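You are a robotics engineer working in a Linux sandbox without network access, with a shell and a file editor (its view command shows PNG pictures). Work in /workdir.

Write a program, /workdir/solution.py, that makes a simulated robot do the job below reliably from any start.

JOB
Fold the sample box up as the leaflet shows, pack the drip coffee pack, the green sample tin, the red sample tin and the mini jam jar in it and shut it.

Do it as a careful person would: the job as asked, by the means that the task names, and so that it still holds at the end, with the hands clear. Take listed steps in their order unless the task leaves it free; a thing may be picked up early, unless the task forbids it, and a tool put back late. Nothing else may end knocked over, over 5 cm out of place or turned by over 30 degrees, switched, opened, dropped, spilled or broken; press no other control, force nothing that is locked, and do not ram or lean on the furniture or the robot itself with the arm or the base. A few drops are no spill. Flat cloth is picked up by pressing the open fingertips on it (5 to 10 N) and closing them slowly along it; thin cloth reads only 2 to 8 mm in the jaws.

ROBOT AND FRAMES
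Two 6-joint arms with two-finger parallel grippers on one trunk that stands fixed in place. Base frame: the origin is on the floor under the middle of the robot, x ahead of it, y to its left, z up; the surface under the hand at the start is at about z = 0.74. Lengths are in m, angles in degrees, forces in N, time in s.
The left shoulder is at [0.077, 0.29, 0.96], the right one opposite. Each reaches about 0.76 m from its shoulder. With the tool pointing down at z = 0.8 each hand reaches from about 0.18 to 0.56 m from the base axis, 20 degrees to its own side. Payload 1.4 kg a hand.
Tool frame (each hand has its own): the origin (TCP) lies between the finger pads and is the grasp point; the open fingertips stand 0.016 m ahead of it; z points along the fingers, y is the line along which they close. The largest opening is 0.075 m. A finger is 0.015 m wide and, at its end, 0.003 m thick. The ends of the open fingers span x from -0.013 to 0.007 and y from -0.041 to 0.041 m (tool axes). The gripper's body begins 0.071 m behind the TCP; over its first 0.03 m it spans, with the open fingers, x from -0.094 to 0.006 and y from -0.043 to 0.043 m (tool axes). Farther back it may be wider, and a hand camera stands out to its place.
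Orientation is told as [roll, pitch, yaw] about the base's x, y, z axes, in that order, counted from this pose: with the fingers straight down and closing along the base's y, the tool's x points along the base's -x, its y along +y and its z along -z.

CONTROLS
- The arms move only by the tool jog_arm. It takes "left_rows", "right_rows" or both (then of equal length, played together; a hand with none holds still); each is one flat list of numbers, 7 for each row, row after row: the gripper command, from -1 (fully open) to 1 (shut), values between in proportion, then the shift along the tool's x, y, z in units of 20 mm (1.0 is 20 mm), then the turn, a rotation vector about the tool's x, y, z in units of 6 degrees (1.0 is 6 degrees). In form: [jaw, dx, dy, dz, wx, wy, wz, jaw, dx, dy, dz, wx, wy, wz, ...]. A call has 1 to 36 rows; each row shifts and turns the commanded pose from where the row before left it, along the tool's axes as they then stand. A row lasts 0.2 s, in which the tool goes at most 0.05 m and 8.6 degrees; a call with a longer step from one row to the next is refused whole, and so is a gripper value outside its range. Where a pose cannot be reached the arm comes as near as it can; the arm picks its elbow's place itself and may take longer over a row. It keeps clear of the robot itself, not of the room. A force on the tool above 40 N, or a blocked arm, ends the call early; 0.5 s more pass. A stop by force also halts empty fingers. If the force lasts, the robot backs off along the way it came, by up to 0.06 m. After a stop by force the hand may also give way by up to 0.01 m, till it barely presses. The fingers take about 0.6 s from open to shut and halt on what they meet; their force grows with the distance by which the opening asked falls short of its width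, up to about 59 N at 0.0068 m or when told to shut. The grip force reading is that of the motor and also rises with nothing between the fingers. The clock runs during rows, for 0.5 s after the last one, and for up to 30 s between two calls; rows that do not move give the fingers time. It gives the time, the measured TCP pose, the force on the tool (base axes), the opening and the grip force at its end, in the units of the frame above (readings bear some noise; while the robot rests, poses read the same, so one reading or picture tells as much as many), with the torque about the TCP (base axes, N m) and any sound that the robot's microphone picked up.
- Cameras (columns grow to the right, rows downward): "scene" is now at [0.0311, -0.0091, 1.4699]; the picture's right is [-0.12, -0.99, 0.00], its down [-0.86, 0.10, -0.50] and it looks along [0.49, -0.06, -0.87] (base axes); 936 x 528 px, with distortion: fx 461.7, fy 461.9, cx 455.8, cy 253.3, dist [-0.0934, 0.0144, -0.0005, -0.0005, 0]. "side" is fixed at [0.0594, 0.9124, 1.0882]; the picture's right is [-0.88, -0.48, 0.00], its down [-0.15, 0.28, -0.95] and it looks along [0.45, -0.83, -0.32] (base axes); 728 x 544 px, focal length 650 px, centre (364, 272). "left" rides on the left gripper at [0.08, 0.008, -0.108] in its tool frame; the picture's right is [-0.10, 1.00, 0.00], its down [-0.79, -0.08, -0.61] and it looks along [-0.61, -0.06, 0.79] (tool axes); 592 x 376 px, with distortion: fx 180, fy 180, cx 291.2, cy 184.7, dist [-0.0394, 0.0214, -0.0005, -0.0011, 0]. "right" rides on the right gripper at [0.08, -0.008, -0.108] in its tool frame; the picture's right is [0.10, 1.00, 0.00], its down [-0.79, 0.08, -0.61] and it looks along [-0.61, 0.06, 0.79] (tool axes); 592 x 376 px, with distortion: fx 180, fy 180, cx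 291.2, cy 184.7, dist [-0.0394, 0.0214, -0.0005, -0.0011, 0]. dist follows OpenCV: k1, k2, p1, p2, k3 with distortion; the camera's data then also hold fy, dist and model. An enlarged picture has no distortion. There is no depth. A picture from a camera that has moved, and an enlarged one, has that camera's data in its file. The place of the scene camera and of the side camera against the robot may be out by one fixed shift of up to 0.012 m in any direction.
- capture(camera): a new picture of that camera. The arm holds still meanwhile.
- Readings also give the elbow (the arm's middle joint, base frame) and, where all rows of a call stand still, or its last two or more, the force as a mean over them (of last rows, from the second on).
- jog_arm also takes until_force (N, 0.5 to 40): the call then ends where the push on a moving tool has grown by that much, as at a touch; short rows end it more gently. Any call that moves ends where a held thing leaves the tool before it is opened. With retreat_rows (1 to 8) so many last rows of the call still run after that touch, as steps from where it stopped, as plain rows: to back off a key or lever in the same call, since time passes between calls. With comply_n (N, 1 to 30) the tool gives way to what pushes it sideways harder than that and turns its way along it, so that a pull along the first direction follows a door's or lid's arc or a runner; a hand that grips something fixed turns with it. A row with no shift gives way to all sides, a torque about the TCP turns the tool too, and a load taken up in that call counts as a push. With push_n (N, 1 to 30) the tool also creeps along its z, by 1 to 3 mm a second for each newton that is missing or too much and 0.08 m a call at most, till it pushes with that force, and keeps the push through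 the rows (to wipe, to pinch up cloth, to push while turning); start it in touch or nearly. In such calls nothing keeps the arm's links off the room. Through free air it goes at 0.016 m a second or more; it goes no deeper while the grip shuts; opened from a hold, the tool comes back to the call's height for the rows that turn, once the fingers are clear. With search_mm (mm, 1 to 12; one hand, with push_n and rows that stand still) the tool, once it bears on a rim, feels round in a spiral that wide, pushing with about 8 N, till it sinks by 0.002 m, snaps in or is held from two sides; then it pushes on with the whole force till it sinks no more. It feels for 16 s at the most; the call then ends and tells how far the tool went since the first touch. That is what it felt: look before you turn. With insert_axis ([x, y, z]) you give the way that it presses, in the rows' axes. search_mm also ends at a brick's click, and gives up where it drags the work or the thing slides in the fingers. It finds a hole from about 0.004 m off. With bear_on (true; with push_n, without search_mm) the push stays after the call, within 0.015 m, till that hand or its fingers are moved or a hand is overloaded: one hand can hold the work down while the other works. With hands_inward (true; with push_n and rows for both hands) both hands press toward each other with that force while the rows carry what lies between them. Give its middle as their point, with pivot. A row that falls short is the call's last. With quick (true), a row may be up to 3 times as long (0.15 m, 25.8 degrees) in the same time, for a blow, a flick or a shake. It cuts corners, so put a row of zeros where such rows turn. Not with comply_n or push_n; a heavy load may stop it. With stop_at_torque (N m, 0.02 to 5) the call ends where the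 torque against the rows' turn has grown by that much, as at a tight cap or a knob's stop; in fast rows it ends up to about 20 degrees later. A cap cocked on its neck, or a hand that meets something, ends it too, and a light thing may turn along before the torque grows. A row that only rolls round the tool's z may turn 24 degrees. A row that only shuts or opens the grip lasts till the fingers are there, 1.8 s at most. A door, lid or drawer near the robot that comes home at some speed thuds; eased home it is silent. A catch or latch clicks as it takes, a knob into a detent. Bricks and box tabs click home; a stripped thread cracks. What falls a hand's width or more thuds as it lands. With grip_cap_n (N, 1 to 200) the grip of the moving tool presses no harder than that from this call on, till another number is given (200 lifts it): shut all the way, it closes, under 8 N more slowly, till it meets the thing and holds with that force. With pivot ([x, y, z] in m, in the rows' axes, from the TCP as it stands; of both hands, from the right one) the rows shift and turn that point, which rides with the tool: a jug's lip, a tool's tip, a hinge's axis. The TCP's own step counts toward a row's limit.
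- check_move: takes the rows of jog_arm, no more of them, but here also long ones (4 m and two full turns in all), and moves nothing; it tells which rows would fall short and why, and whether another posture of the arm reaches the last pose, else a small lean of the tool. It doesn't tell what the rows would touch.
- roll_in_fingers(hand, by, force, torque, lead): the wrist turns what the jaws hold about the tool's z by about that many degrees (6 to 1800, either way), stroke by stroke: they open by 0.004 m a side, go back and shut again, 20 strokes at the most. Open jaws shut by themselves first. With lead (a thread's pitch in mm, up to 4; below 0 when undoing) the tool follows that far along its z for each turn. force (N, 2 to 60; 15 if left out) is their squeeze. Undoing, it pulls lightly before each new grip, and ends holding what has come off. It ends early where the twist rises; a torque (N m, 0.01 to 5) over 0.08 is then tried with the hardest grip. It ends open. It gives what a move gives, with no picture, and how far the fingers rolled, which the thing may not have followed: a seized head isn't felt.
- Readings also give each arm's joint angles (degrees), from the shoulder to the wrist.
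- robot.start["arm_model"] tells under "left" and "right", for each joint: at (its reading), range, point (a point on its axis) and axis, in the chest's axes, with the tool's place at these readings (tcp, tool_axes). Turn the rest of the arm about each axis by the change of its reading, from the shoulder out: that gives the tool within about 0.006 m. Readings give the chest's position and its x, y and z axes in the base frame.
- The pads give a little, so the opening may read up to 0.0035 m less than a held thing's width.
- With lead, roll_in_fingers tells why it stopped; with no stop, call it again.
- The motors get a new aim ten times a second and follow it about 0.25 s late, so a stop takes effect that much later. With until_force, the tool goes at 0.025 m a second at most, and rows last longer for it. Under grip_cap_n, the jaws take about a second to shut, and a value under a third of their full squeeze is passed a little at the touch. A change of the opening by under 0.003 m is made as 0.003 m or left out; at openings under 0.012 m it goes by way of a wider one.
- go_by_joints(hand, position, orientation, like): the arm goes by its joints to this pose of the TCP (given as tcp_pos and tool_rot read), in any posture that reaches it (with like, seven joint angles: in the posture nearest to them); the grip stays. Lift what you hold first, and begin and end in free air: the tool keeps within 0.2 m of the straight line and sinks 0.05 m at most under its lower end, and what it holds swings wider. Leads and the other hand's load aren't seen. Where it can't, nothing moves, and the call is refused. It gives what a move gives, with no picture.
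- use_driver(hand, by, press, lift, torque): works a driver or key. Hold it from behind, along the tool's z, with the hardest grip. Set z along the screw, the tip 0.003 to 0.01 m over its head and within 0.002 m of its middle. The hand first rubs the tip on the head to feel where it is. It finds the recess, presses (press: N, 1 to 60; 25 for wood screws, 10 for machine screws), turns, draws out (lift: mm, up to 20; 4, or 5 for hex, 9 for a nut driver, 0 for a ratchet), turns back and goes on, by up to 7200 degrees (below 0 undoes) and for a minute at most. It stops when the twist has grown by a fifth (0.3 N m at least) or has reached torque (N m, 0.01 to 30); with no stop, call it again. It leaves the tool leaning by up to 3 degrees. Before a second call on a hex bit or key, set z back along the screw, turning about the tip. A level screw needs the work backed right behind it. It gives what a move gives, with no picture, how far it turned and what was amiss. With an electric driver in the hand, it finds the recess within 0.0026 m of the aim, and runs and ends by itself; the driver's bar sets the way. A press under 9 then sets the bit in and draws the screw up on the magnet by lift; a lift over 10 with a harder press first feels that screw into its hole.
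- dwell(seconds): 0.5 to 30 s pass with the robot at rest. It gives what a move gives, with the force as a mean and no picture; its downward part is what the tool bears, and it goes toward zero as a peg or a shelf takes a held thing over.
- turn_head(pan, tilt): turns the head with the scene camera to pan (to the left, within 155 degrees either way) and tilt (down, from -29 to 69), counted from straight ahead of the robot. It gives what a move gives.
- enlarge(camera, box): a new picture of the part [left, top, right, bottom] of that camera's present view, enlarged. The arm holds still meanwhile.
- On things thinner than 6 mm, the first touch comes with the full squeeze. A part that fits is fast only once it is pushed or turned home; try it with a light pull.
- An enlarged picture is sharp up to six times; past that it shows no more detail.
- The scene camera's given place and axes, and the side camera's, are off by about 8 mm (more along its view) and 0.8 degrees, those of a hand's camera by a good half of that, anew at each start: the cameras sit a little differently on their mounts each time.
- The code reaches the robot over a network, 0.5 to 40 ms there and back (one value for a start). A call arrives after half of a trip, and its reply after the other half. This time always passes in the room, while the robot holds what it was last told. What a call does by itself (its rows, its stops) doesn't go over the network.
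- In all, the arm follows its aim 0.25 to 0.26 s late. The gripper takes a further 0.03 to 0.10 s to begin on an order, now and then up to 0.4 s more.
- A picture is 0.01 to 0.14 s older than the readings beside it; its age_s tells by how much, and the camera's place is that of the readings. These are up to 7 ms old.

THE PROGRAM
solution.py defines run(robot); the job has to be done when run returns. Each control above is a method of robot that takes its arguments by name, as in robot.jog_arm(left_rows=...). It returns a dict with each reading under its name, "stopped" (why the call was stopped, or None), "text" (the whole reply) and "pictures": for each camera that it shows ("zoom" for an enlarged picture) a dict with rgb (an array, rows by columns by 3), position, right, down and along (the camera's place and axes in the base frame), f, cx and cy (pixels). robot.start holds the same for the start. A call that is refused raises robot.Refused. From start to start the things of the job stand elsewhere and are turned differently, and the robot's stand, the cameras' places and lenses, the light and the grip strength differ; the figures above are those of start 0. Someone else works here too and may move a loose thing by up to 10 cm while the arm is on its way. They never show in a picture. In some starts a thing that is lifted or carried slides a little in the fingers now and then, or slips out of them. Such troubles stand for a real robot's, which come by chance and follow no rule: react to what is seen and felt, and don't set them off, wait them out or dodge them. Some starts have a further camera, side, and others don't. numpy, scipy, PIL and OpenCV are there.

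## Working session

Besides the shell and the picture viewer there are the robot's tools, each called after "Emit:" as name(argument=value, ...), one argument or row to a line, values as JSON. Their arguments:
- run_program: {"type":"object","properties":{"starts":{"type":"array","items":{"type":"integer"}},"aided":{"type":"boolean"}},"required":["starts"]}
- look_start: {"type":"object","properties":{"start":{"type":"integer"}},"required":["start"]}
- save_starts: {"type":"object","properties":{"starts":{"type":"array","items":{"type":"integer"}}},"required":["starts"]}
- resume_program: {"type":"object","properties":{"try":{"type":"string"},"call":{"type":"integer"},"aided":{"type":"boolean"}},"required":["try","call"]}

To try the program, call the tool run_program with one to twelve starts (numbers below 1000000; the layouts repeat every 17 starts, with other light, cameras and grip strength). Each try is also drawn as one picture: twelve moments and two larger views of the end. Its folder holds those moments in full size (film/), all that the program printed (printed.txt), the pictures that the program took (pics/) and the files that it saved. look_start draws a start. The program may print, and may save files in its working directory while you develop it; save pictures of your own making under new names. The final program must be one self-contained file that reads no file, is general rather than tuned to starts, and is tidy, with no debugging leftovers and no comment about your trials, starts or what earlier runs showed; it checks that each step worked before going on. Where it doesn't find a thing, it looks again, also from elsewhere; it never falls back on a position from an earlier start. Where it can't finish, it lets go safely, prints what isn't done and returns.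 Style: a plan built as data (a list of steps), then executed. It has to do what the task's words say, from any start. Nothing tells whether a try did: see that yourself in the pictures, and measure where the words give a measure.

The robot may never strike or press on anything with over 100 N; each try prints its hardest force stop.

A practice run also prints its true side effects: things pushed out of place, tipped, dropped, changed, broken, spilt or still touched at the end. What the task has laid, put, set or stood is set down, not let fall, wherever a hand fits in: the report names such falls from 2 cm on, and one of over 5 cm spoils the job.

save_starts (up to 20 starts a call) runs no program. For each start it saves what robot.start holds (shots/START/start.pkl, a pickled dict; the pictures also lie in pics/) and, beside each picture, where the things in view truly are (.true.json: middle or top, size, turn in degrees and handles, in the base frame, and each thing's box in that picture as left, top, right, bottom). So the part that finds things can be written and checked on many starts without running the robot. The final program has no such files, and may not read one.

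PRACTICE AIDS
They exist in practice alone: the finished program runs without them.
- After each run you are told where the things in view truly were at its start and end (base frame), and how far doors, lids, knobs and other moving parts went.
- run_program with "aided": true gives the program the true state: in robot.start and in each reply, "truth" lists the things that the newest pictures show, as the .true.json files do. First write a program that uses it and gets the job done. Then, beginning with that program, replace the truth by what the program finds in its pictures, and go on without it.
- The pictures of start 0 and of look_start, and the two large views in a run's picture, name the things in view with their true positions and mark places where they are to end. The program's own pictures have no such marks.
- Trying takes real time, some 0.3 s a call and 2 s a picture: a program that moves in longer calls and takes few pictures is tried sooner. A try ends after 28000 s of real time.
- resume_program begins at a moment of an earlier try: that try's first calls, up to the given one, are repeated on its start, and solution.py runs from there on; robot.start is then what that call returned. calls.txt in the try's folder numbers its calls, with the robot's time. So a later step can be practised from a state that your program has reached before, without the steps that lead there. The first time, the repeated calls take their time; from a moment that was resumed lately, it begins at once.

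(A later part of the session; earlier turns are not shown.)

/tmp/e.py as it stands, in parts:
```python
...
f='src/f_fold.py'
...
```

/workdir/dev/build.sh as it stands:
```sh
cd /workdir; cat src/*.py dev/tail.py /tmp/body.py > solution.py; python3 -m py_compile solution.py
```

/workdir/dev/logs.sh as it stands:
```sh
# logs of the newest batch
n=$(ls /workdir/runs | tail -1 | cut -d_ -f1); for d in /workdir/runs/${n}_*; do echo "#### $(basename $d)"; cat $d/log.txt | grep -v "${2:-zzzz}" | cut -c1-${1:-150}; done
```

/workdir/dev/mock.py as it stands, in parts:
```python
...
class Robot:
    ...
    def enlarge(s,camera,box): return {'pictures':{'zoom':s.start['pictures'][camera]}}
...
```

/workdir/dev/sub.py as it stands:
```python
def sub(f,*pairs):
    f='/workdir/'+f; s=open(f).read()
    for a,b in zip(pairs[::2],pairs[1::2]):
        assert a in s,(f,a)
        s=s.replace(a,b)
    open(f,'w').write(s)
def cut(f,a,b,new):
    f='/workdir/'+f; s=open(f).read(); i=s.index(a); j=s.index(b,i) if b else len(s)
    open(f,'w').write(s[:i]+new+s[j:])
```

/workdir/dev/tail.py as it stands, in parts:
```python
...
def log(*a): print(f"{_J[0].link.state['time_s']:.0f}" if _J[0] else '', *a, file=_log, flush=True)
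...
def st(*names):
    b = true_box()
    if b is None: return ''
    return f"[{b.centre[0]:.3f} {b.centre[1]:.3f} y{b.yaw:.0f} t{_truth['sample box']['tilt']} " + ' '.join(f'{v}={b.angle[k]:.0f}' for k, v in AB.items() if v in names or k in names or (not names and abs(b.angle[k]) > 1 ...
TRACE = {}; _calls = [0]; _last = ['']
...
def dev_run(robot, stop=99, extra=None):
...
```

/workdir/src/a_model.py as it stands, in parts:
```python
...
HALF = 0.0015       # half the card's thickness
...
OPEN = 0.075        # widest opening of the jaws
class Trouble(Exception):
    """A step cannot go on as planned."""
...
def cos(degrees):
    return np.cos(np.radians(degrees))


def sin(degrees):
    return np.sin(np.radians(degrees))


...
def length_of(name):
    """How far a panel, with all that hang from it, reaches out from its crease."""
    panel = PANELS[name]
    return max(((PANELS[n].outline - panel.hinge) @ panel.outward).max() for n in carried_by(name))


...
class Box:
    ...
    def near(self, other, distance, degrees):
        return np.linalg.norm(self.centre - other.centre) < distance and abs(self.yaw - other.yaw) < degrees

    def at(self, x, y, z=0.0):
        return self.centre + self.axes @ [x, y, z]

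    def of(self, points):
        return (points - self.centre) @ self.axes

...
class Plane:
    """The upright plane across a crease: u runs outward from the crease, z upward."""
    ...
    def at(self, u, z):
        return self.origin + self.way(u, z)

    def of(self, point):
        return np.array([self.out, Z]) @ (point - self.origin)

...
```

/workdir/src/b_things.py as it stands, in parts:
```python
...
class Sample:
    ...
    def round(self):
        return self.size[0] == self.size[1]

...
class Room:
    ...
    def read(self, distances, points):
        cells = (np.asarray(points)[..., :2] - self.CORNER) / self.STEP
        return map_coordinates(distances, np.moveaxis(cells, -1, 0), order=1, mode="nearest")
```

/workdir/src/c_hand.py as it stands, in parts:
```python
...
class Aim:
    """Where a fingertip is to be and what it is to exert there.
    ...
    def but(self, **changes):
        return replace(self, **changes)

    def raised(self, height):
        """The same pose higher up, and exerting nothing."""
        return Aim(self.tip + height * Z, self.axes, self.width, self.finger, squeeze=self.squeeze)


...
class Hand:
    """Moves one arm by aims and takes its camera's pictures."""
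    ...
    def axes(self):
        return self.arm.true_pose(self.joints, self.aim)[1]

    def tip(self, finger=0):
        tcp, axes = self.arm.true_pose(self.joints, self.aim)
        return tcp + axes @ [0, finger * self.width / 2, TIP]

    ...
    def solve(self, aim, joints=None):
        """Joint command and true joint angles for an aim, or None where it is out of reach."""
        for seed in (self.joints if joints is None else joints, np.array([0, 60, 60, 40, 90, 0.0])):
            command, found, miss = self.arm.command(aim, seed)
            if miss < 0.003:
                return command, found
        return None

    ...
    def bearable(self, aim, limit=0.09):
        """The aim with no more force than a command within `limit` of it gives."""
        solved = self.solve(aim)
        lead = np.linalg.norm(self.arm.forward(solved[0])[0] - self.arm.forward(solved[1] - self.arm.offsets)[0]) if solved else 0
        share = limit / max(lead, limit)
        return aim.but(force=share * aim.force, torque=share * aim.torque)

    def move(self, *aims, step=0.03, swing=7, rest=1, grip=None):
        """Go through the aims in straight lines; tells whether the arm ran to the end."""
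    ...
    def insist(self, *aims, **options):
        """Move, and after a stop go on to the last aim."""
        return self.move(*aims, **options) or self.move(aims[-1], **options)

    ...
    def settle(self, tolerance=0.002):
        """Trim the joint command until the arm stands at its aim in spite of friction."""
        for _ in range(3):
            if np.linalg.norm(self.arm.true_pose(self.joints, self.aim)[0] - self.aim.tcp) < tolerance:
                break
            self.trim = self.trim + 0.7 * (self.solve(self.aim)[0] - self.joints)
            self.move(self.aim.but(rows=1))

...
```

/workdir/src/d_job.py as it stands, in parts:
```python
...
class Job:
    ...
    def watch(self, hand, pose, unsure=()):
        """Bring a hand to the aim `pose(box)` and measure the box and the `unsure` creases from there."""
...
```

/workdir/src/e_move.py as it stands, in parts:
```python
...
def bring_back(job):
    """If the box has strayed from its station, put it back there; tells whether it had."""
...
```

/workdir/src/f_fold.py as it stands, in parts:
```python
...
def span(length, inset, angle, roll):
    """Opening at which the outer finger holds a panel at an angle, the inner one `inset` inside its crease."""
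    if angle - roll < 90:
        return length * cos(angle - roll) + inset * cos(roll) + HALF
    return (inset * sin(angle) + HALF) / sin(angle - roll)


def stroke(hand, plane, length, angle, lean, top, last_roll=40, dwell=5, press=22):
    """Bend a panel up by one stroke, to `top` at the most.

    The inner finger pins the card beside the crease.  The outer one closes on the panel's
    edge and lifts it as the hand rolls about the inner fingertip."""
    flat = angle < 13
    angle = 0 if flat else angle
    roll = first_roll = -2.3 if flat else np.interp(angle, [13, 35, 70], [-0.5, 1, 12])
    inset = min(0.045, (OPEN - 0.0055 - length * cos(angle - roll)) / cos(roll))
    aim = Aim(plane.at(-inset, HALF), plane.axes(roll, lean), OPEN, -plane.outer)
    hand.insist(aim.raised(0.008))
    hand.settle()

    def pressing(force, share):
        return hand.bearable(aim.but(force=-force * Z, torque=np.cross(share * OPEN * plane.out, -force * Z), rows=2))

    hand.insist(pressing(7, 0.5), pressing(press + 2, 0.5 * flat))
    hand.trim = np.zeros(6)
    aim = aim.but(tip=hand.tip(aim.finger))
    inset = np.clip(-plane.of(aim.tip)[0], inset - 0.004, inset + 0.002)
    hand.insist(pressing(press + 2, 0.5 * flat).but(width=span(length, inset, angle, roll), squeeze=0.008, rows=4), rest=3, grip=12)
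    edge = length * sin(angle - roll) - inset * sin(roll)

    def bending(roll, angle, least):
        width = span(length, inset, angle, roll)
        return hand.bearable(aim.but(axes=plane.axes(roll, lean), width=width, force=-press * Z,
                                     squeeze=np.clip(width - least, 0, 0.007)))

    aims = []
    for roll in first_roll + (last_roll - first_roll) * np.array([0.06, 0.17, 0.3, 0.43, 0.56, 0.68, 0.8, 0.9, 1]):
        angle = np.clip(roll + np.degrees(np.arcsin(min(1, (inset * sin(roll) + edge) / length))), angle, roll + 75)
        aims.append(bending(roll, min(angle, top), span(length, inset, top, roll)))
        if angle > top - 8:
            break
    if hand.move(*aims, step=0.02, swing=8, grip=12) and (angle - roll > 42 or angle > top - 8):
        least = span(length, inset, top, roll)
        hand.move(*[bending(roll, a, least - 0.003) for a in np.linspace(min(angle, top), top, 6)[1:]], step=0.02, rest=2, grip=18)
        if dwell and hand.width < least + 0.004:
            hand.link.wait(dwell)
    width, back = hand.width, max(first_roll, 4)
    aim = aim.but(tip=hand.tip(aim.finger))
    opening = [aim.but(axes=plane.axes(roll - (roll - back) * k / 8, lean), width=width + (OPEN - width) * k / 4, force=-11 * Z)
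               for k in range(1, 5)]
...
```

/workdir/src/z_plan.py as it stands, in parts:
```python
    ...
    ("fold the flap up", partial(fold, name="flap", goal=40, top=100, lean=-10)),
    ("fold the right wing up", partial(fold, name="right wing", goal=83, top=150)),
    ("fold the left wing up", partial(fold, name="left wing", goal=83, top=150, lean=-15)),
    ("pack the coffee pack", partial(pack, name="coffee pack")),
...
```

```bash
cd /workdir && sh dev/logs.sh 108 | sed -n '4,100p' | sed 's/  */ /g' | cut -c1-120
```

```text
792 fit [-2.4 1.4] -0 err [-0.3 4.4] 0.1 LW=-1/0 (0.3s)
794 stroke [-53 12] [-128 9] w75 g0 [ 0 -4] 0 LW=0
795 stroke [-54 9] [-129 6] w75 g0 [ 0 -4] 0 LW=0
796 stroke [-60 2] [-135 0] w75 g0 [ 0 -4] 0 LW=0
798 stroke [-64 2] [-128 0] w64 g8 [-2 -3] 0 LW=0
801 stroke [-64 4] [-103 37] w51 g0 [-2 -3] 0 LW=0
804 stroke [-61 11] [-136 16] w75 g0 [-2 -3] 0 LW=0
805 fit [-2.8 -0.3] 0 err [-1.1 3.1] 0.4 LW=-1/0 (0.3s)
807 stroke [-53 11] [-128 8] w75 g0 [ 1 -3] 0 LW=0
808 stroke [-55 10] [-130 6] w75 g0 [ 1 -3] 0 LW=0
809 stroke [-62 2] [-137 0] w75 g0 [ 1 -3] 0 LW=0
811 stroke [-68 2] [-130 0] w63 g9 [-2 -1] 0 LW=0
814 stroke [-66 4] [-106 37] w51 g0 [-2 -1] 0 LW=0
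816 stroke [-63 13] [-138 18] w75 g0 [-2 -1] 0 LW=0
818 fit [-3.1 1.2] 0 err [-1.2 2.3] -0.3 LW=0/0 (0.3s)
819 stroke [-53 13] [-128 10] w75 g0 [ 1 -2] 0 LW=0
820 stroke [-55 9] [-130 6] w75 g0 [ 1 -2] 0 LW=0
822 stroke [-60 1] [-135 -1] w75 g0 [ 1 -2] 0 LW=0
824 stroke [-66 2] [-128 0] w62 g11 [-1 -1] 0 LW=0
827 stroke [-66 4] [-103 36] w49 g0 [-1 -1] 0 LW=0
829 stroke [-64 13] [-139 18] w75 g0 [-1 -1] 0 LW=0
831 fit [-1.9 1.4] 0 err [-1.1 2.7] 0.1 LW=-0/0 (0.3s)
832 stroke [-53 13] [-128 10] w75 g0 [ 1 -3] 0 LW=0
833 stroke [-54 10] [-129 7] w75 g0 [ 1 -3] 0 LW=0
835 stroke [-59 3] [-134 0] w75 g0 [ 1 -3] 0 LW=0
837 stroke [-63 2] [-128 1] w65 g10 [-1 -2] 0 LW=0
839 stroke [-63 4] [-101 37] w50 g0 [-1 -2] 0 LW=0
842 stroke [-60 13] [-135 18] w75 g0 [-1 -2] 0 LW=0
843 fit [-2.6 0.9] 0 err [-1.6 2.6] 0.3 LW=-0/0 (0.3s)
845 stroke [-52 13] [-127 9] w75 g0 [ 2 -3] 0 LW=0
846 stroke [-55 9] [-130 6] w75 g0 [ 2 -3] 0 LW=0
847 stroke [-60 1] [-135 -1] w75 g0 [ 2 -3] 0 LW=0
849 stroke [-65 2] [-129 0] w65 g9 [ 0 -2] 0 LW=0
852 stroke [-63 5] [-103 38] w53 g0 [ 0 -2] 0 LW=1
854 stroke [-63 11] [-138 16] w75 g0 [ 0 -2] 0 LW=1
856 fit [-2.7 0.2] 0 err [-2.3 1.9] 0.5 LW=0/1 (0.3s)
857 stroke [-54 11] [-129 8] w75 g0 [ 2 -2] 0 LW=1
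859 stroke [-60 2] [-135 0] w75 g0 [ 2 -2] 0 LW=1
861 stroke [-65 2] [-129 0] w64 g8 [-1 -1] 0 LW=1
863 stroke [-64 4] [-104 38] w52 g0 [-1 -1] 0 LW=1
866 stroke [-64 11] [-139 17] w75 g0 [-1 -1] 0 LW=1
867 fit [-2.5 2.2] 0 err [-1.8 3. ] -0.1 LW=1/1 (0.3s)
872 fit [ 4.2 -2.3] -0 err [2.4 0.7] -0.3 T=74/80 (0.1s)
873 steer_ [108 28] [67 28] w41 g0 [-2 -1] 0 LW=1
878 steer_ [90 28] [87 28] w2 g18 [ 2 -1] 0 LW=1
879 steer_ [99 31] [97 30] w2 g18 [12 -7] 1 LW=1
881 steer_ [117 63] [77 64] w39 g0 [12 -7] 0 LW=1
882 fit [ 5. -0.1] 1 err [ 2. -1.1] -0.0 T=74/80 (0.1s)
885 fit [-2.9 4. ] 0 err [-0.9 2.9] 0.2 T=74/80 LW=1/1 (0.3s)
887 stroke [-54 13] [-129 9] w74 g0 [ 1 -3] 0 LW=1
888 stroke [-56 9] [-130 6] w74 g0 [ 1 -3] 0 LW=1
889 stroke [-59 2] [-134 0] w74 g0 [ 1 -3] 0 LW=1
891 stroke [-63 2] [-129 0] w66 g8 [-1 -3] 0 LW=1
894 stroke [-68 5] [-106 38] w51 g3 [-1 -3] 0 LW=62
897 stroke [-70 11] [-144 16] w74 g0 [-1 -3] 0 LW=29
898 fit [-2.2 0.7] 0 err [-1.1 3.7] 0.4 T=74/80 LW=29/29 (0.3s)
900 stroke [-48 11] [-123 12] w74 g0 [ 1 -4] 0 LW=29
901 stroke [-51 9] [-126 10] w74 g0 [ 1 -4] 0 LW=29
902 stroke [-57 0] [-132 3] w74 g0 [ 1 -4] 0 LW=29
904 stroke [-58 1] [-123 2] w65 g8 [ 1 -3] 0 LW=29
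907 stroke [-57 4] [-84 26] w34 g0 [ 1 -3] 0 LW=108
909 stroke [-60 4] [-69 13] w13 g0 [ 1 -3] 0 LW=144
918 stroke [-58 11] [-133 16] w75 g0 [ 1 -3] 0 LW=84
919 fit [-1.6 -0.4] 0 err [-2.7 2.2] 0.5 T=74/80 LW=84/84 (0.4s)
919 == 18 pack the coffee pack (call 692, real 330) [0.386 0.062 y-14 t0 L=90 R=90 LFe=90 RFe=90 LBe=95 RBe=
```

```bash
cd /workdir && cat > /tmp/body.py <<'EOF'
TRACE['left wing']=('LW',[0,2])
_n=[0]
def _mv(self,*aims,_f=Hand.move,**kw):
    if 'stroke' not in [f.name for f in traceback.extract_stack()] or kw.get('grip')!=12: return _f(self,*aims,**kw)
    ok=True
    for a in aims[:4]:
        ok=_f(self,a,**{**kw,'rest':kw.get('rest',0)}); log('       want', round((a.width-a.squeeze)*1000,1), 'force', self.link.state['left_wrist_force'])
        if _n[0]<3:
            p=self.link.robot.enlarge(camera='left',box=[180,110,420,290])['pictures']['zoom']['rgb']; cv2.imwrite(f'z{_n[0]}.png',np.asarray(p,np.uint8)[...,::-1]); _n[0]+=1
    if len(aims)>4: ok=_f(self,*aims[4:],**kw)
    return ok
Hand.move=_mv
def _st(*a,_f=stroke,**k):
    _f(*a,**k); _n.append(0)
    if len(_n)>2: raise Trouble('stop')
stroke=_st
def run(robot): dev_run(robot, 18)
EOF
sh dev/build.sh
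```

```text
(no output)
```

Emit:
resume_program(
  try="107_start3",
  call=597,
  aided=true,
)

```text
start 3: the program ran to its end; ended at 822 s after 31 calls; force stops 0; side effects: none; picture: runs/109_start3/film.png
truly, at the start (base frame, m): sample box middle [0.406, 0.128, 0.741], turned 39.0 degrees; drip coffee pack middle [0.535, -0.156, 0.754], turned 20.0 degrees; sample box inside top [0.405, 0.13, 0.743], turned 39.0 degrees; sample tin middle [0.346, -0.12, 0.754], turned -13.0 degrees; sample tin middle [0.267, -0.307, 0.754], turned 89.0 degrees; mini jam jar middle [0.428, -0.258, 0.757], turned -130.0 degrees; sample box left side middle [0.319, 0.059, 0.741], turned to 0.0 degrees (shut 90.0, open 0.0); sample box left back ear middle [0.254, 0.14, 0.741], turned to 0.0 degrees (shut 90.0, open 0.0); sample box left front ear middle [0.385, -0.023, 0.741], turned to -0.0 degrees (shut 90.0, open 0.0); sample box back wall middle [0.341, 0.21, 0.741], turned to -0.0 degrees (shut 90.0, open 0.0); sample box left lid wing middle [0.198, 0.226, 0.741], turned to 0.0 degrees (shut 90.0, open 0.0); sample box front wall middle [0.471, 0.047, 0.741], turned to -0.0 degrees (shut 90.0, open 0.0); sample box wall top middle [0.489, 0.025, 0.741], turned to -0.0 degrees (shut 90.0, open 0.0); sample box inner wall middle [0.507, 0.003, 0.741], turned to 0.0 degrees (shut 90.0, open 0.0); sample box lid middle [0.279, 0.287, 0.741], turned to 0.0 degrees (shut 90.0, open 0.0); sample box right side middle [0.493, 0.198, 0.741], turned to 0.0 degrees (shut 90.0, open 0.0)
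truly, at the end (base frame, m): sample box middle [0.384, 0.062, 0.742], turned -13.0 degrees; drip coffee pack middle [0.53, -0.261, 0.754], turned -1.0 degrees; sample box inside top [0.384, 0.064, 0.743], turned -13.0 degrees; sample tin middle [0.345, -0.242, 0.755], turned -13.0 degrees; sample tin middle [0.267, -0.307, 0.754], turned 89.0 degrees; mini jam jar middle [0.428, -0.258, 0.757], turned -130.0 degrees; sample box left lid wing middle [0.333, 0.287, 0.742], turned to 0.1 degrees (shut 90.0, open 0.0); sample box lid middle [0.431, 0.26, 0.741], turned to 0.0 degrees (shut 90.0, open 0.0); sample box lid flap middle [0.451, 0.343, 0.759], turned to 56.3 degrees (shut 90.0, open 0.0); sample box left back ear middle [0.344, 0.147, 0.767], turned to 94.9 degrees (shut 90.0, open 0.0); sample box back wall middle [0.408, 0.164, 0.742], turned to -0.0 degrees (shut 90.0, open 0.0); sample box right lid wing middle [0.512, 0.244, 0.761], turned to 89.8 degrees (shut 90.0, open 0.0); sample box right back ear middle [0.458, 0.12, 0.767], turned to 95.7 degrees (shut 90.0, open 0.0); sample box left side middle [0.3, 0.083, 0.767], turned to 89.5 degrees (shut 90.0, open 0.0); sample box wall top middle [0.366, -0.011, 0.792], turned to 80.5 degrees (shut 90.0, open 0.0); sample box front wall middle [0.366, -0.015, 0.767], turned to 89.5 degrees (shut 90.0, open 0.0)
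truly, parts that move: sample box left side turns from 90 (shut) to 0 (open) degrees: 0 at the start, 0 to 89.5 on the way, 89.5 at the end; sample box left back ear turns from 90 (shut) to 0 (open) degrees: 0 at the start, 0 to 94.9 on the way, 94.9 at the end; sample box left front ear turns from 90 (shut) to 0 (open) degrees: -0 at the start, -0 to 89.6 on the way, 89.6 at the end; sample box back wall turns from 90 (shut) to 0 (open) degrees: -0 at the start, -0 to -0 on the way, -0 at the end; sample box left lid wing turns from 90 (shut) to 0 (open) degrees: 0 at the start, 0 to 10.5 on the way, 0.1 at the end; sample box front wall turns from 90 (shut) to 0 (open) degrees: -0 at the start, -0 to 89.5 on the way, 89.5 at the end; sample box wall top turns from 90 (shut) to 0 (open) degrees: -0 at the start, -0 to 80.5 on the way, 80.5 at the end; sample box inner wall turns from 90 (shut) to 0 (open) degrees: 0 at the start, 0 to 0 on the way, 0 at the end
```

```bash
cd /workdir && sh dev/logs.sh 109 | sed -n '4,100p' | sed 's/  */ /g' | cut -c1-120; python3 -c "
import cv2,numpy as np
a=[cv2.imread(f'runs/109_start3/z{i}.png') for i in range(3)]
cv2.imwrite('/tmp/z.png',np.hstack([cv2.resize(x,(480,360)) for x in a]))"
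```

```text
790 _mv [122 80] [47 80] w75 g0 [-2 -3] 0 LW=0
792 _mv [-47 77] [-122 77] w75 g0 [-2 -3] 0 LW=0
792 fit [-2.8 0.2] -0 err [-0.6 3.2] 0.1 LW=-1/0 (0.3s)
794 _mv [-53 12] [-128 9] w75 g0 [ 1 -3] 0 LW=0
795 _mv [-55 9] [-130 6] w75 g0 [ 1 -3] 0 LW=0
796 _mv [-59 2] [-134 0] w75 g0 [ 1 -3] 0 LW=0
798 _mv [-62 3] [-127 1] w66 g10 [ 0 -2] 0 LW=0
798 want 59.0 force [-0.7, -0.2, 24.8]
799 _mv [-62 3] [-127 3] w65 g10 [ 0 -2] 0 LW=3
799 want 60.0 force [-1.9, 1.3, 21.5]
800 _mv [-62 3] [-127 8] w65 g8 [ 0 -2] 0 LW=10
800 want 59.7 force [-1.6, -0.6, 21.6]
801 _mv [-61 3] [-120 13] w59 g0 [ 0 -2] 0 LW=0
801 want 59.1 force [0.5, -0.2, 20.2]
802 _mv [-61 3] [-118 18] w59 g0 [ 0 -2] 0 LW=0
802 want 58.2 force [0.9, -0.2, 20.3]
804 _mv [-62 5] [-101 37] w51 g0 [ 0 -2] 0 LW=0
807 _mv [-61 10] [-136 16] w75 g0 [ 0 -2] 0 LW=0
808 _mv [-49 72] [-124 72] w75 g0 [ 0 -2] 0 LW=0
808 fit [-2.4 1.6] 0 err [-2. 3.8] 0.4 LW=0/0 (0.3s)
810 _mv [-53 11] [-128 8] w75 g0 [ 2 -4] 0 LW=0
810 _mv [-54 10] [-129 7] w75 g0 [ 2 -4] 0 LW=0
812 _mv [-61 2] [-136 0] w75 g0 [ 2 -4] 0 LW=0
814 _mv [-65 2] [-129 0] w64 g8 [-1 -3] 0 LW=0
814 want 59.0 force [-1.2, -0.7, 24.0]
815 _mv [-65 2] [-129 3] w64 g7 [-1 -3] 0 LW=4
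815 want 60.0 force [-0.9, -0.5, 21.6]
816 _mv [-65 3] [-127 8] w63 g11 [-1 -3] 0 LW=10
816 want 59.7 force [-1.6, -0.3, 20.0]
817 _mv [-64 3] [-124 13] w60 g0 [-1 -3] 0 LW=0
817 want 59.1 force [-0.8, 1.0, 20.2]
818 _mv [-64 3] [-119 18] w57 g0 [-1 -3] 0 LW=0
818 want 58.2 force [-1.8, -0.1, 20.7]
820 _mv [-65 4] [-105 38] w52 g0 [-1 -3] 0 LW=0
822 _mv [-65 12] [-139 18] w75 g0 [-1 -3] 0 LW=0
822 FAILED Trouble('stop') [('fold', 1399), ('_st', 1951)] [0.384 0.062 y-13 t0 L=90 R=90 LFe=90 RFe=90 LBe=9
```

View /tmp/z.png

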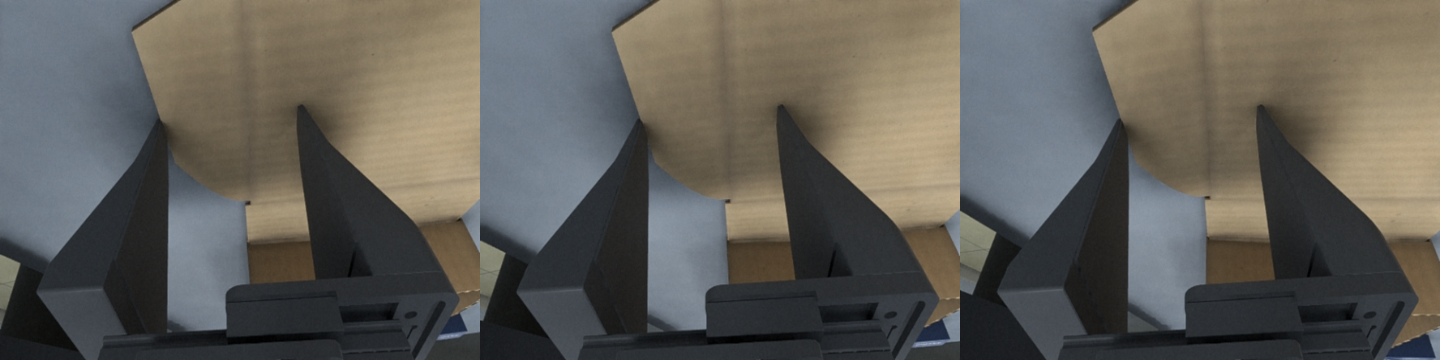

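```bash
cd /workdir && python3 - <<'EOF'
exec(open('/workdir/dev/sub.py').read())
sub('src/f_fold.py','last_roll=40, dwell=5, press=22):','last_roll=40, dwell=5, press=22, grip=12):',
 'squeeze=0.008, rows=4), rest=3, grip=12)','squeeze=0.008, rows=4), rest=3, grip=grip)',
 'if hand.move(*aims, step=0.02, swing=8, grip=12) and','if hand.move(*aims, step=0.02, swing=8, grip=grip) and',
 """        aims.append(bending(roll, min(angle, top), span(length, inset, top, roll)))
        if angle > top - 8:
            break
""","""        aims.append(bending(roll, min(angle, top), span(length, inset, top, roll)))
        if angle > top - 8 or not hand.solve(aims[-1].but(axes=plane.axes(roll + 6, lean))):
            break
""")
sub('src/z_plan.py','name="right wing", goal=83, top=150)','name="right wing", goal=82, top=150, grip=18)','name="left wing", goal=83, top=150, lean=-15)','name="left wing", goal=82, top=150, lean=-15, grip=18)')
EOF
cat > /tmp/body.py <<'EOF'
TRACE['wing']=('RW LW',[0,2])
def run(robot): dev_run(robot, 18)
EOF
sh dev/build.sh
```

```text
(no output)
```

Emit:
resume_program(
  try="107_start3",
  call=511,
  aided=true,
)

```text
start 3: the program ran to its end; ended at 844 s after 116 calls; force stops 0; side effects: none; picture: runs/110_start3/film.png
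truly, at the start (base frame, m): sample box middle [0.406, 0.128, 0.741], turned 39.0 degrees; drip coffee pack middle [0.535, -0.156, 0.754], turned 20.0 degrees; sample box inside top [0.405, 0.13, 0.743], turned 39.0 degrees; sample tin middle [0.346, -0.12, 0.754], turned -13.0 degrees; sample tin middle [0.267, -0.307, 0.754], turned 89.0 degrees; mini jam jar middle [0.428, -0.258, 0.757], turned -130.0 degrees; sample box left side middle [0.319, 0.059, 0.741], turned to 0.0 degrees (shut 90.0, open 0.0); sample box left back ear middle [0.254, 0.14, 0.741], turned to 0.0 degrees (shut 90.0, open 0.0); sample box left front ear middle [0.385, -0.023, 0.741], turned to -0.0 degrees (shut 90.0, open 0.0); sample box back wall middle [0.341, 0.21, 0.741], turned to -0.0 degrees (shut 90.0, open 0.0); sample box left lid wing middle [0.198, 0.226, 0.741], turned to 0.0 degrees (shut 90.0, open 0.0); sample box front wall middle [0.471, 0.047, 0.741], turned to -0.0 degrees (shut 90.0, open 0.0); sample box wall top middle [0.489, 0.025, 0.741], turned to -0.0 degrees (shut 90.0, open 0.0); sample box inner wall middle [0.507, 0.003, 0.741], turned to 0.0 degrees (shut 90.0, open 0.0); sample box lid middle [0.279, 0.287, 0.741], turned to 0.0 degrees (shut 90.0, open 0.0); sample box right side middle [0.493, 0.198, 0.741], turned to 0.0 degrees (shut 90.0, open 0.0)
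truly, at the end (base frame, m): sample box middle [0.387, 0.065, 0.742], turned -14.0 degrees; drip coffee pack middle [0.53, -0.261, 0.754], turned -1.0 degrees; sample box inside top [0.387, 0.066, 0.743], turned -14.0 degrees; sample tin middle [0.345, -0.242, 0.755], turned -13.0 degrees; sample tin middle [0.267, -0.307, 0.754], turned 89.0 degrees; mini jam jar middle [0.428, -0.258, 0.757], turned -130.0 degrees; sample box left lid wing middle [0.357, 0.286, 0.761], turned to 85.9 degrees (shut 90.0, open 0.0); sample box lid middle [0.437, 0.262, 0.741], turned to 0.0 degrees (shut 90.0, open 0.0); sample box lid flap middle [0.459, 0.344, 0.759], turned to 56.4 degrees (shut 90.0, open 0.0); sample box left back ear middle [0.348, 0.15, 0.767], turned to 95.1 degrees (shut 90.0, open 0.0); sample box back wall middle [0.413, 0.166, 0.742], turned to -0.0 degrees (shut 90.0, open 0.0); sample box right lid wing middle [0.518, 0.244, 0.761], turned to 89.5 degrees (shut 90.0, open 0.0); sample box right back ear middle [0.462, 0.121, 0.767], turned to 95.7 degrees (shut 90.0, open 0.0); sample box left side middle [0.303, 0.086, 0.767], turned to 89.5 degrees (shut 90.0, open 0.0); sample box wall top middle [0.368, -0.009, 0.792], turned to 80.5 degrees (shut 90.0, open 0.0); sample box left front ear middle [0.312, 0.006, 0.767], turned to 89.6 degrees (shut 90.0, open 0.0)
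truly, parts that move: sample box left side turns from 90 (shut) to 0 (open) degrees: 0 at the start, 0 to 89.6 on the way, 89.5 at the end; sample box left back ear turns from 90 (shut) to 0 (open) degrees: 0 at the start, 0 to 159.6 on the way, 95.1 at the end; sample box left front ear turns from 90 (shut) to 0 (open) degrees: -0 at the start, -0 to 89.6 on the way, 89.6 at the end; sample box back wall turns from 90 (shut) to 0 (open) degrees: -0 at the start, -0.4 to 0.2 on the way, -0 at the end; sample box left lid wing turns from 90 (shut) to 0 (open) degrees: 0 at the start, 0 to 145.3 on the way, 85.9 at the end; sample box front wall turns from 90 (shut) to 0 (open) degrees: -0 at the start, -0 to 89.5 on the way, 89.5 at the end; sample box wall top turns from 90 (shut) to 0 (open) degrees: -0 at the start, -0 to 80.5 on the way, 80.5 at the end; sample box inner wall turns from 90 (shut) to 0 (open) degrees: 0 at the start, 0 to 98.7 on the way, 98.6 at the end
```

```bash
cd /workdir && sh dev/logs.sh 110 | sed -n '4,100p' | sed 's/  */ /g' | cut -c1-120
```

```text
672 fit [ 2.6 -1.8] -0 err [1.5 1.5] 0.1 RW=1/0 (0.3s)
674 stroke [128 8] [54 11] w75 g0 [-2 -1] 0 LW=0 RW=0
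675 stroke [130 7] [55 10] w75 g0 [-2 -1] 0 LW=0 RW=0
677 stroke [127 -3] [52 0] w74 g0 [-2 -1] 0 LW=0 RW=0
679 stroke [123 -4] [54 -1] w68 g17 [ 0 -1] 0 LW=0 RW=1
682 stroke [97 39] [55 4] w55 g0 [ 1 -1] 0 LW=0 RW=8
684 stroke [129 16] [54 11] w75 g0 [ 1 -1] 0 LW=0 RW=8
686 fit [ 1.9 -0.4] -0 err [0.4 1. ] -0.2 RW=8/8 (0.3s)
687 stroke [127 8] [53 11] w75 g0 [ 0 -1] 0 LW=0 RW=8
688 stroke [130 7] [55 9] w75 g0 [ 0 -1] 0 LW=0 RW=8
690 stroke [126 -4] [52 0] w74 g0 [ 0 -1] 0 LW=0 RW=8
692 stroke [123 -3] [56 -1] w67 g2 [ 1 -1] 0 LW=0 RW=8
695 stroke [101 39] [59 3] w55 g0 [ 1 -1] 0 LW=0 RW=25
697 stroke [132 13] [57 9] w75 g0 [ 1 -1] 0 LW=0 RW=25
699 fit [ 0.8 -0.3] -0 err [0.2 0.7] 0.5 RW=-0/25 (0.3s)
700 stroke [128 9] [53 12] w75 g0 [ 0 -1] 0 LW=0 RW=25
701 stroke [129 7] [54 10] w75 g0 [ 0 -1] 0 LW=0 RW=25
703 stroke [128 -3] [53 1] w74 g0 [ 0 -1] 0 LW=0 RW=25
705 stroke [120 -4] [56 -1] w65 g0 [ 1 -2] 0 LW=0 RW=25
708 stroke [99 38] [59 4] w52 g0 [ 0 -2] 0 LW=0 RW=26
710 stroke [132 14] [57 10] w74 g0 [ 0 -2] 0 LW=0 RW=26
711 fit [ 0.7 -1.3] 0 err [0.9 0.4] -0.4 RW=22/26 (0.3s)
713 stroke [126 13] [51 12] w74 g0 [-1 0] 0 LW=0 RW=26
714 stroke [125 10] [50 10] w74 g0 [-1 0] 0 LW=0 RW=26
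716 stroke [119 -2] [45 0] w74 g0 [-1 0] 0 LW=0 RW=26
717 stroke [111 -1] [45 0] w66 g7 [-1 0] 0 LW=0 RW=42
720 stroke [77 30] [45 4] w40 g0 [-1 0] 0 LW=0 RW=108
722 stroke [60 13] [50 4] w14 g1 [-1 0] 0 LW=0 RW=147
730 stroke [124 17] [49 12] w75 g0 [-1 0] 0 LW=0 RW=84
731 fit [0.3 1.1] 0 err [1.2 1.6] -0.2 RW=81/84 (0.3s)
733 stroke [109 21] [36 6] w75 g0 [-1 -2] 0 LW=0 RW=84
734 stroke [110 25] [37 10] w75 g0 [-1 -2] 0 LW=0 RW=84
736 stroke [100 15] [27 1] w75 g0 [-1 -2] 0 LW=0 RW=84
737 stroke [80 11] [26 0] w55 g0 [-1 -2] 0 LW=0 RW=97
740 stroke [58 29] [27 4] w40 g0 [ 0 -2] 0 LW=0 RW=129
742 stroke [48 19] [29 4] w24 g0 [-1 -2] 0 LW=0 RW=151
750 stroke [99 21] [26 6] w74 g0 [-1 -2] 0 LW=0 RW=90
751 fit [ 0.4 -1.4] 0 err [1.6 0.2] -0.2 RW=86/90 (0.3s)
751 == 17 fold the left wing up (call 565, real 221) [0.393 0.062 y-15 t0 L=90 R=90 LFe=90 RFe=90 LBe=95 RBe=9
755 fit [-2.3 2.8] -0 err [-0.8 2.9] -0.2 LW=-1/0 (0.3s)
756 stroke [-54 12] [-129 9] w74 g0 [ 1 -3] 0 LW=0 RW=90
757 stroke [-54 10] [-129 7] w74 g0 [ 1 -3] 0 LW=0 RW=90
759 stroke [-60 2] [-134 0] w74 g0 [ 1 -3] 0 LW=0 RW=90
761 stroke [-65 3] [-127 1] w62 g16 [ 0 -3] 0 LW=0 RW=90
763 stroke [-65 4] [-107 34] w52 g0 [ 0 -3] 0 LW=0 RW=90
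766 stroke [-66 10] [-141 15] w75 g0 [ 0 -3] 0 LW=0 RW=90
767 fit [-2.4 -0.5] 0 err [-2.2 2.4] 0.1 LW=-1/0 (0.3s)
769 stroke [-54 11] [-129 8] w75 g0 [ 2 -2] 0 LW=0 RW=90
770 stroke [-60 2] [-135 0] w75 g0 [ 2 -2] 0 LW=0 RW=90
772 stroke [-65 2] [-126 0] w61 g14 [ 0 -1] 0 LW=0 RW=90
775 stroke [-65 4] [-107 35] w52 g0 [ 0 -1] 0 LW=0 RW=90
777 stroke [-66 10] [-141 15] w75 g0 [ 0 -1] 0 LW=0 RW=90
779 fit [-1.6 1.5] 0 err [-1.8 2.9] 0.3 LW=-0/0 (0.3s)
780 stroke [-52 12] [-127 8] w75 g0 [ 2 -3] 0 LW=0 RW=90
781 stroke [-54 10] [-129 7] w75 g0 [ 2 -3] 0 LW=0 RW=90
783 stroke [-60 2] [-135 0] w75 g0 [ 2 -3] 0 LW=0 RW=90
785 stroke [-64 2] [-127 0] w63 g15 [ 0 -2] 0 LW=0 RW=90
787 stroke [-68 4] [-111 36] w53 g0 [ 0 -2] 0 LW=12 RW=90
790 stroke [-70 9] [-145 15] w75 g0 [ 0 -2] 0 LW=12 RW=90
791 fit [-2.5 1.7] 0 err [-2.2 3.6] 0.7 LW=13/12 (0.4s)
793 stroke [-52 12] [-127 11] w75 g0 [ 2 -4] 0 LW=12 RW=90
794 stroke [-54 9] [-129 8] w75 g0 [ 2 -4] 0 LW=12 RW=90
796 stroke [-63 -1] [-138 1] w75 g0 [ 2 -4] 0 LW=12 RW=90
798 stroke [-65 1] [-126 0] w62 g13 [ 2 -4] 0 LW=11 RW=90
800 stroke [-68 4] [-103 35] w47 g0 [ 2 -4] 0 LW=68 RW=90
803 stroke [-67 11] [-142 17] w75 g0 [ 2 -4] 0 LW=31 RW=90
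804 fit [-0.2 -0.1] -0 err [-2.4 3.5] 0.6 LW=31/31 (0.4s)
806 stroke [-47 11] [-122 11] w75 g0 [ 2 -3] 0 LW=31 RW=90
807 stroke [-48 9] [-123 10] w75 g0 [ 2 -3] 0 LW=31 RW=90
809 stroke [-55 1] [-130 4] w75 g0 [ 2 -3] 0 LW=31 RW=90
810 stroke [-59 2] [-119 3] w60 g10 [ 1 -2] 0 LW=35 RW=90
813 stroke [-60 4] [-89 26] w36 g0 [ 1 -2] 0 LW=100 RW=90
815 stroke [-62 4] [-74 13] w15 g1 [ 1 -2] 0 LW=132 RW=90
823 stroke [-63 10] [-138 16] w75 g0 [ 1 -2] 0 LW=77 RW=90
825 fit [-0.7 0.8] -0 err [-2.2 3.2] 0.6 LW=76/77 (0.3s)
826 stroke [-36 13] [-109 28] w75 g0 [ 2 -3] 0 LW=77 RW=90
827 stroke [-37 10] [-110 26] w75 g0 [ 2 -3] 0 LW=77 RW=90
829 stroke [-36 2] [-109 18] w74 g0 [ 2 -3] 0 LW=77 RW=90
830 stroke [-36 2] [-93 13] w58 g0 [ 2 -3] 0 LW=84 RW=90
833 stroke [-37 4] [-73 28] w44 g0 [ 2 -3] 0 LW=116 RW=90
835 stroke [-39 4] [-60 18] w26 g0 [ 2 -3] 0 LW=145 RW=90
843 stroke [-38 9] [-111 25] w75 g0 [ 2 -3] 0 LW=86 RW=90
844 fit [-0.5 0.5] 0 err [-2.7 3.7] -0.3 LW=85/86 (0.3s)
844 == 18 pack the coffee pack (call 627, real 314) [0.387 0.065 y-14 t0 L=90 R=90 LFe=90 RFe=90 LBe=95 RBe=96
```

```bash
cd /workdir && cat > /tmp/body.py <<'EOF'
def trial(job, name, lean, grip=12, press=22, redo=0, rolls=(0.2,4.9,10.4,12), along=0.0, first=-2.3, share=0.5, sq=0.007):
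    hand=job.left
    job.watch(hand, lambda box: Aim(Plane(box,name,along).at(0.005,0.06), Plane(box,name,along).axes(0,lean)), {name:(0,110)})
    plane=Plane(job.box,name,along); length=length_of(name); angle=0; roll=first
    inset = min(0.045, (OPEN - 0.0055 - length * cos(angle - roll)) / cos(roll))
    aim = Aim(plane.at(-inset, HALF), plane.axes(roll, lean), OPEN, -plane.outer)
    hand.insist(aim.raised(0.008)); hand.settle()
    def pressing(force, share):
        return hand.bearable(aim.but(force=-force * Z, torque=np.cross(share * OPEN * plane.out, -force * Z), rows=2))
    hand.insist(pressing(7, 0.5), pressing(press + 2, share))
    hand.trim = np.zeros(6)
    aim = aim.but(tip=hand.tip(aim.finger))
    inset = np.clip(-plane.of(aim.tip)[0], inset - 0.004, inset + 0.002)
    hand.insist(pressing(press + 2, share).but(width=span(length, inset, angle, roll), squeeze=0.008, rows=4), rest=3, grip=grip)
    w0=hand.width; g0=job.link.state['left_grasp_force']
    if redo: inset=hand.width-length-HALF
    edge = length * sin(angle - roll) - inset * sin(roll)
    aims=[]
    for roll in rolls:
        angle = np.clip(roll + np.degrees(np.arcsin(min(1, (inset * sin(roll) + edge) / length))), angle, roll + 75)
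        aims.append(hand.bearable(aim.but(axes=plane.axes(roll, lean), width=span(length, inset, angle, roll), force=-press * Z, squeeze=sq)))
    hand.move(*aims, step=0.03, swing=8.5, grip=grip, rest=0)
    log('TRIAL', dict(lean=lean,grip=grip,press=press,redo=redo,n=len(rolls),along=along,first=first,share=share), f'w0 {w0*1000:.0f} g{g0:.0f} -> w{hand.width*1000:.0f} g{job.link.state["left_grasp_force"]:.0f}', st(name).split(' t')[-1])
    a=aim.but(tip=hand.tip(aim.finger),axes=plane.axes(2,lean))
    hand.insist(a.but(force=-11*Z,rows=2),a,a.raised(0.01),rest=0)
def extra(job):
    for k in range(2):
        for kw in [dict(),dict(grip=16,redo=1),dict(grip=16,redo=1,rolls=(5,12)),dict(grip=22,redo=1,press=28),dict(lean=-5),dict(lean=-5,grip=16,redo=1),dict(grip=16,redo=1,share=0.7,first=-3.5)]:
            trial(job,'left wing',**{'lean':-15,**kw})
            if not job.box.near(job.station,0.014,5): bring_back(job)
def run(robot): dev_run(robot, 17, extra)
EOF
sh dev/build.sh
```

```text
(no output)
```

Emit:
resume_program(
  try="107_start3",
  call=597,
  aided=true,
)

```text
start 3: the program ran to its end; ended at 966 s after 156 calls; force stops 0; side effects: none; picture: runs/111_start3/film.png
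truly, at the start (base frame, m): sample box middle [0.406, 0.128, 0.741], turned 39.0 degrees; drip coffee pack middle [0.535, -0.156, 0.754], turned 20.0 degrees; sample box inside top [0.405, 0.13, 0.743], turned 39.0 degrees; sample tin middle [0.346, -0.12, 0.754], turned -13.0 degrees; sample tin middle [0.267, -0.307, 0.754], turned 89.0 degrees; mini jam jar middle [0.428, -0.258, 0.757], turned -130.0 degrees; sample box left side middle [0.319, 0.059, 0.741], turned to 0.0 degrees (shut 90.0, open 0.0); sample box left back ear middle [0.254, 0.14, 0.741], turned to 0.0 degrees (shut 90.0, open 0.0); sample box left front ear middle [0.385, -0.023, 0.741], turned to -0.0 degrees (shut 90.0, open 0.0); sample box back wall middle [0.341, 0.21, 0.741], turned to -0.0 degrees (shut 90.0, open 0.0); sample box left lid wing middle [0.198, 0.226, 0.741], turned to 0.0 degrees (shut 90.0, open 0.0); sample box front wall middle [0.471, 0.047, 0.741], turned to -0.0 degrees (shut 90.0, open 0.0); sample box wall top middle [0.489, 0.025, 0.741], turned to -0.0 degrees (shut 90.0, open 0.0); sample box inner wall middle [0.507, 0.003, 0.741], turned to 0.0 degrees (shut 90.0, open 0.0); sample box lid middle [0.279, 0.287, 0.741], turned to 0.0 degrees (shut 90.0, open 0.0); sample box right side middle [0.493, 0.198, 0.741], turned to 0.0 degrees (shut 90.0, open 0.0)
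truly, at the end (base frame, m): sample box middle [0.382, 0.064, 0.742], turned -14.0 degrees; drip coffee pack middle [0.53, -0.261, 0.754], turned -1.0 degrees; sample box inside top [0.382, 0.066, 0.743], turned -14.0 degrees; sample tin middle [0.345, -0.242, 0.755], turned -13.0 degrees; sample tin middle [0.267, -0.307, 0.754], turned 89.0 degrees; mini jam jar middle [0.428, -0.258, 0.757], turned -130.0 degrees; sample box left lid wing middle [0.332, 0.288, 0.747], turned to 15.5 degrees (shut 90.0, open 0.0); sample box lid middle [0.429, 0.262, 0.741], turned to 0.0 degrees (shut 90.0, open 0.0); sample box lid flap middle [0.449, 0.345, 0.759], turned to 56.2 degrees (shut 90.0, open 0.0); sample box left back ear middle [0.342, 0.149, 0.767], turned to 94.8 degrees (shut 90.0, open 0.0); sample box back wall middle [0.406, 0.165, 0.742], turned to -0.0 degrees (shut 90.0, open 0.0); sample box right lid wing middle [0.51, 0.246, 0.761], turned to 89.6 degrees (shut 90.0, open 0.0); sample box right back ear middle [0.456, 0.121, 0.767], turned to 95.6 degrees (shut 90.0, open 0.0); sample box left side middle [0.297, 0.084, 0.767], turned to 89.5 degrees (shut 90.0, open 0.0); sample box wall top middle [0.364, -0.01, 0.792], turned to 80.5 degrees (shut 90.0, open 0.0); sample box left front ear middle [0.308, 0.004, 0.767], turned to 89.6 degrees (shut 90.0, open 0.0)
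truly, parts that move: sample box left side turns from 90 (shut) to 0 (open) degrees: 0 at the start, 0 to 89.5 on the way, 89.5 at the end; sample box left back ear turns from 90 (shut) to 0 (open) degrees: 0 at the start, 0 to 94.9 on the way, 94.8 at the end; sample box left front ear turns from 90 (shut) to 0 (open) degrees: -0 at the start, -0 to 89.6 on the way, 89.6 at the end; sample box back wall turns from 90 (shut) to 0 (open) degrees: -0 at the start, -0.1 to -0 on the way, -0 at the end; sample box left lid wing turns from 90 (shut) to 0 (open) degrees: 0 at the start, 0 to 36.5 on the way, 15.5 at the end; sample box front wall turns from 90 (shut) to 0 (open) degrees: -0 at the start, -0 to 89.5 on the way, 89.5 at the end; sample box wall top turns from 90 (shut) to 0 (open) degrees: -0 at the start, -0 to 80.5 on the way, 80.5 at the end; sample box inner wall turns from 90 (shut) to 0 (open) degrees: 0 at the start, 0 to 98.6 on the way, 98.6 at the end
```

```bash
cd /workdir && sh dev/logs.sh 111 | grep -E 'TRIAL|FAIL|!!' | sed 's/  */ /g' | tr -d "'" | cut -c1-190
```

```text
800 TRIAL {lean: -15, grip: 12, press: 22, redo: 0, n: 4, along: 0.0, first: -2.3, share: 0.5} 
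810 TRIAL {lean: -15, grip: 16, press: 22, redo: 1, n: 4, along: 0.0, first: -2.3, share: 0.5} 
820 TRIAL {lean: -15, grip: 16, press: 22, redo: 1, n: 2, along: 0.0, first: -2.3, share: 0.5} 
830 TRIAL {lean: -15, grip: 22, press: 28, redo: 1, n: 4, along: 0.0, first: -2.3, share: 0.5} 
840 TRIAL {lean: -5, grip: 12, press: 22, redo: 0, n: 4, along: 0.0, first: -2.3, share: 0.5} w
851 TRIAL {lean: -5, grip: 16, press: 22, redo: 1, n: 4, along: 0.0, first: -2.3, share: 0.5} w
878 TRIAL {lean: -15, grip: 16, press: 22, redo: 1, n: 4, along: 0.0, first: -3.5, share: 0.7} 
888 TRIAL {lean: -15, grip: 12, press: 22, redo: 0, n: 4, along: 0.0, first: -2.3, share: 0.5} 
898 TRIAL {lean: -15, grip: 16, press: 22, redo: 1, n: 4, along: 0.0, first: -2.3, share: 0.5} 
908 TRIAL {lean: -15, grip: 16, press: 22, redo: 1, n: 2, along: 0.0, first: -2.3, share: 0.5} 
917 TRIAL {lean: -15, grip: 22, press: 28, redo: 1, n: 4, along: 0.0, first: -2.3, share: 0.5} 
927 TRIAL {lean: -5, grip: 12, press: 22, redo: 0, n: 4, along: 0.0, first: -2.3, share: 0.5} w
954 TRIAL {lean: -5, grip: 16, press: 22, redo: 1, n: 4, along: 0.0, first: -2.3, share: 0.5} w
964 TRIAL {lean: -15, grip: 16, press: 22, redo: 1, n: 4, along: 0.0, first: -3.5, share: 0.7} 
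```

```bash
cd /workdir && cat dev/logs.sh; grep -E 'TRIAL' runs/111_start3/log.txt | tr -d "'" | sed 's/[a-z]*: //g'
```

```text
# logs of the newest batch
n=$(ls /workdir/runs | tail -1 | cut -d_ -f1); for d in /workdir/runs/${n}_*; do echo "#### $(basename $d)"; cat $d/log.txt | grep -v "${2:-zzzz}" | cut -c1-${1:-150}; done
800 TRIAL {-15, 12, 22, 0, 4, 0.0, -2.3, 0.5} w0 65 g10 -> w61 g0 0 LW=0]
810 TRIAL {-15, 16, 22, 1, 4, 0.0, -2.3, 0.5} w0 64 g12 -> w56 g0 0 LW=1]
820 TRIAL {-15, 16, 22, 1, 2, 0.0, -2.3, 0.5} w0 64 g13 -> w58 g8 0 LW=23]
830 TRIAL {-15, 22, 28, 1, 4, 0.0, -2.3, 0.5} w0 60 g8 -> w55 g12 0 LW=26]
840 TRIAL {-5, 12, 22, 0, 4, 0.0, -2.3, 0.5} w0 63 g11 -> w61 g10 0 LW=28]
851 TRIAL {-5, 16, 22, 1, 4, 0.0, -2.3, 0.5} w0 62 g13 -> w60 g10 0 LW=30]
878 TRIAL {-15, 16, 22, 1, 4, 0.0, -3.5, 0.7} w0 60 g6 -> w54 g8 0 LW=32]
888 TRIAL {-15, 12, 22, 0, 4, 0.0, -2.3, 0.5} w0 64 g10 -> w60 g8 0 LW=33]
898 TRIAL {-15, 16, 22, 1, 4, 0.0, -2.3, 0.5} w0 64 g11 -> w59 g9 0 LW=34]
908 TRIAL {-15, 16, 22, 1, 2, 0.0, -2.3, 0.5} w0 63 g11 -> w57 g9 0 LW=34]
917 TRIAL {-15, 22, 28, 1, 4, 0.0, -2.3, 0.5} w0 62 g14 -> w56 g9 0 LW=35]
927 TRIAL {-5, 12, 22, 0, 4, 0.0, -2.3, 0.5} w0 61 g11 -> w60 g1 0 LW=33]
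954 TRIAL {-5, 16, 22, 1, 4, 0.0, -2.3, 0.5} w0 63 g14 -> w57 g8 0 LW=36]
964 TRIAL {-15, 16, 22, 1, 4, 0.0, -3.5, 0.7} w0 61 g6 -> w55 g7 0 LW=36]
```

```bash
cd /workdir && python3 - <<'EOF'
exec(open('/workdir/dev/sub.py').read())
sub('src/f_fold.py','last_roll=40, dwell=5, press=22, grip=12):','last_roll=40, dwell=5, press=22):',
 """    roll = first_roll = -2.3""","""    grip = 15 if flat else 12
    roll = first_roll = -2.3""",
 """    edge = length * sin(angle - roll) - inset * sin(roll)
""","""    if flat:
        inset = np.clip(hand.width - length - HALF, inset - 0.006, inset)
    edge = length * sin(angle - roll) - inset * sin(roll)
""",
 "np.array([0.06, 0.17, 0.3, 0.43, 0.56, 0.68, 0.8, 0.9, 1])","np.array([0.17, 0.34, 0.5, 0.64, 0.77, 0.89, 1])")
sub('src/z_plan.py',', grip=18)',')')
EOF
grep -n grip src/z_plan.py; cat > /tmp/body.py <<'EOF'
def run(robot): dev_run(robot)
EOF
sh dev/build.sh
```

```text
(no output)
```

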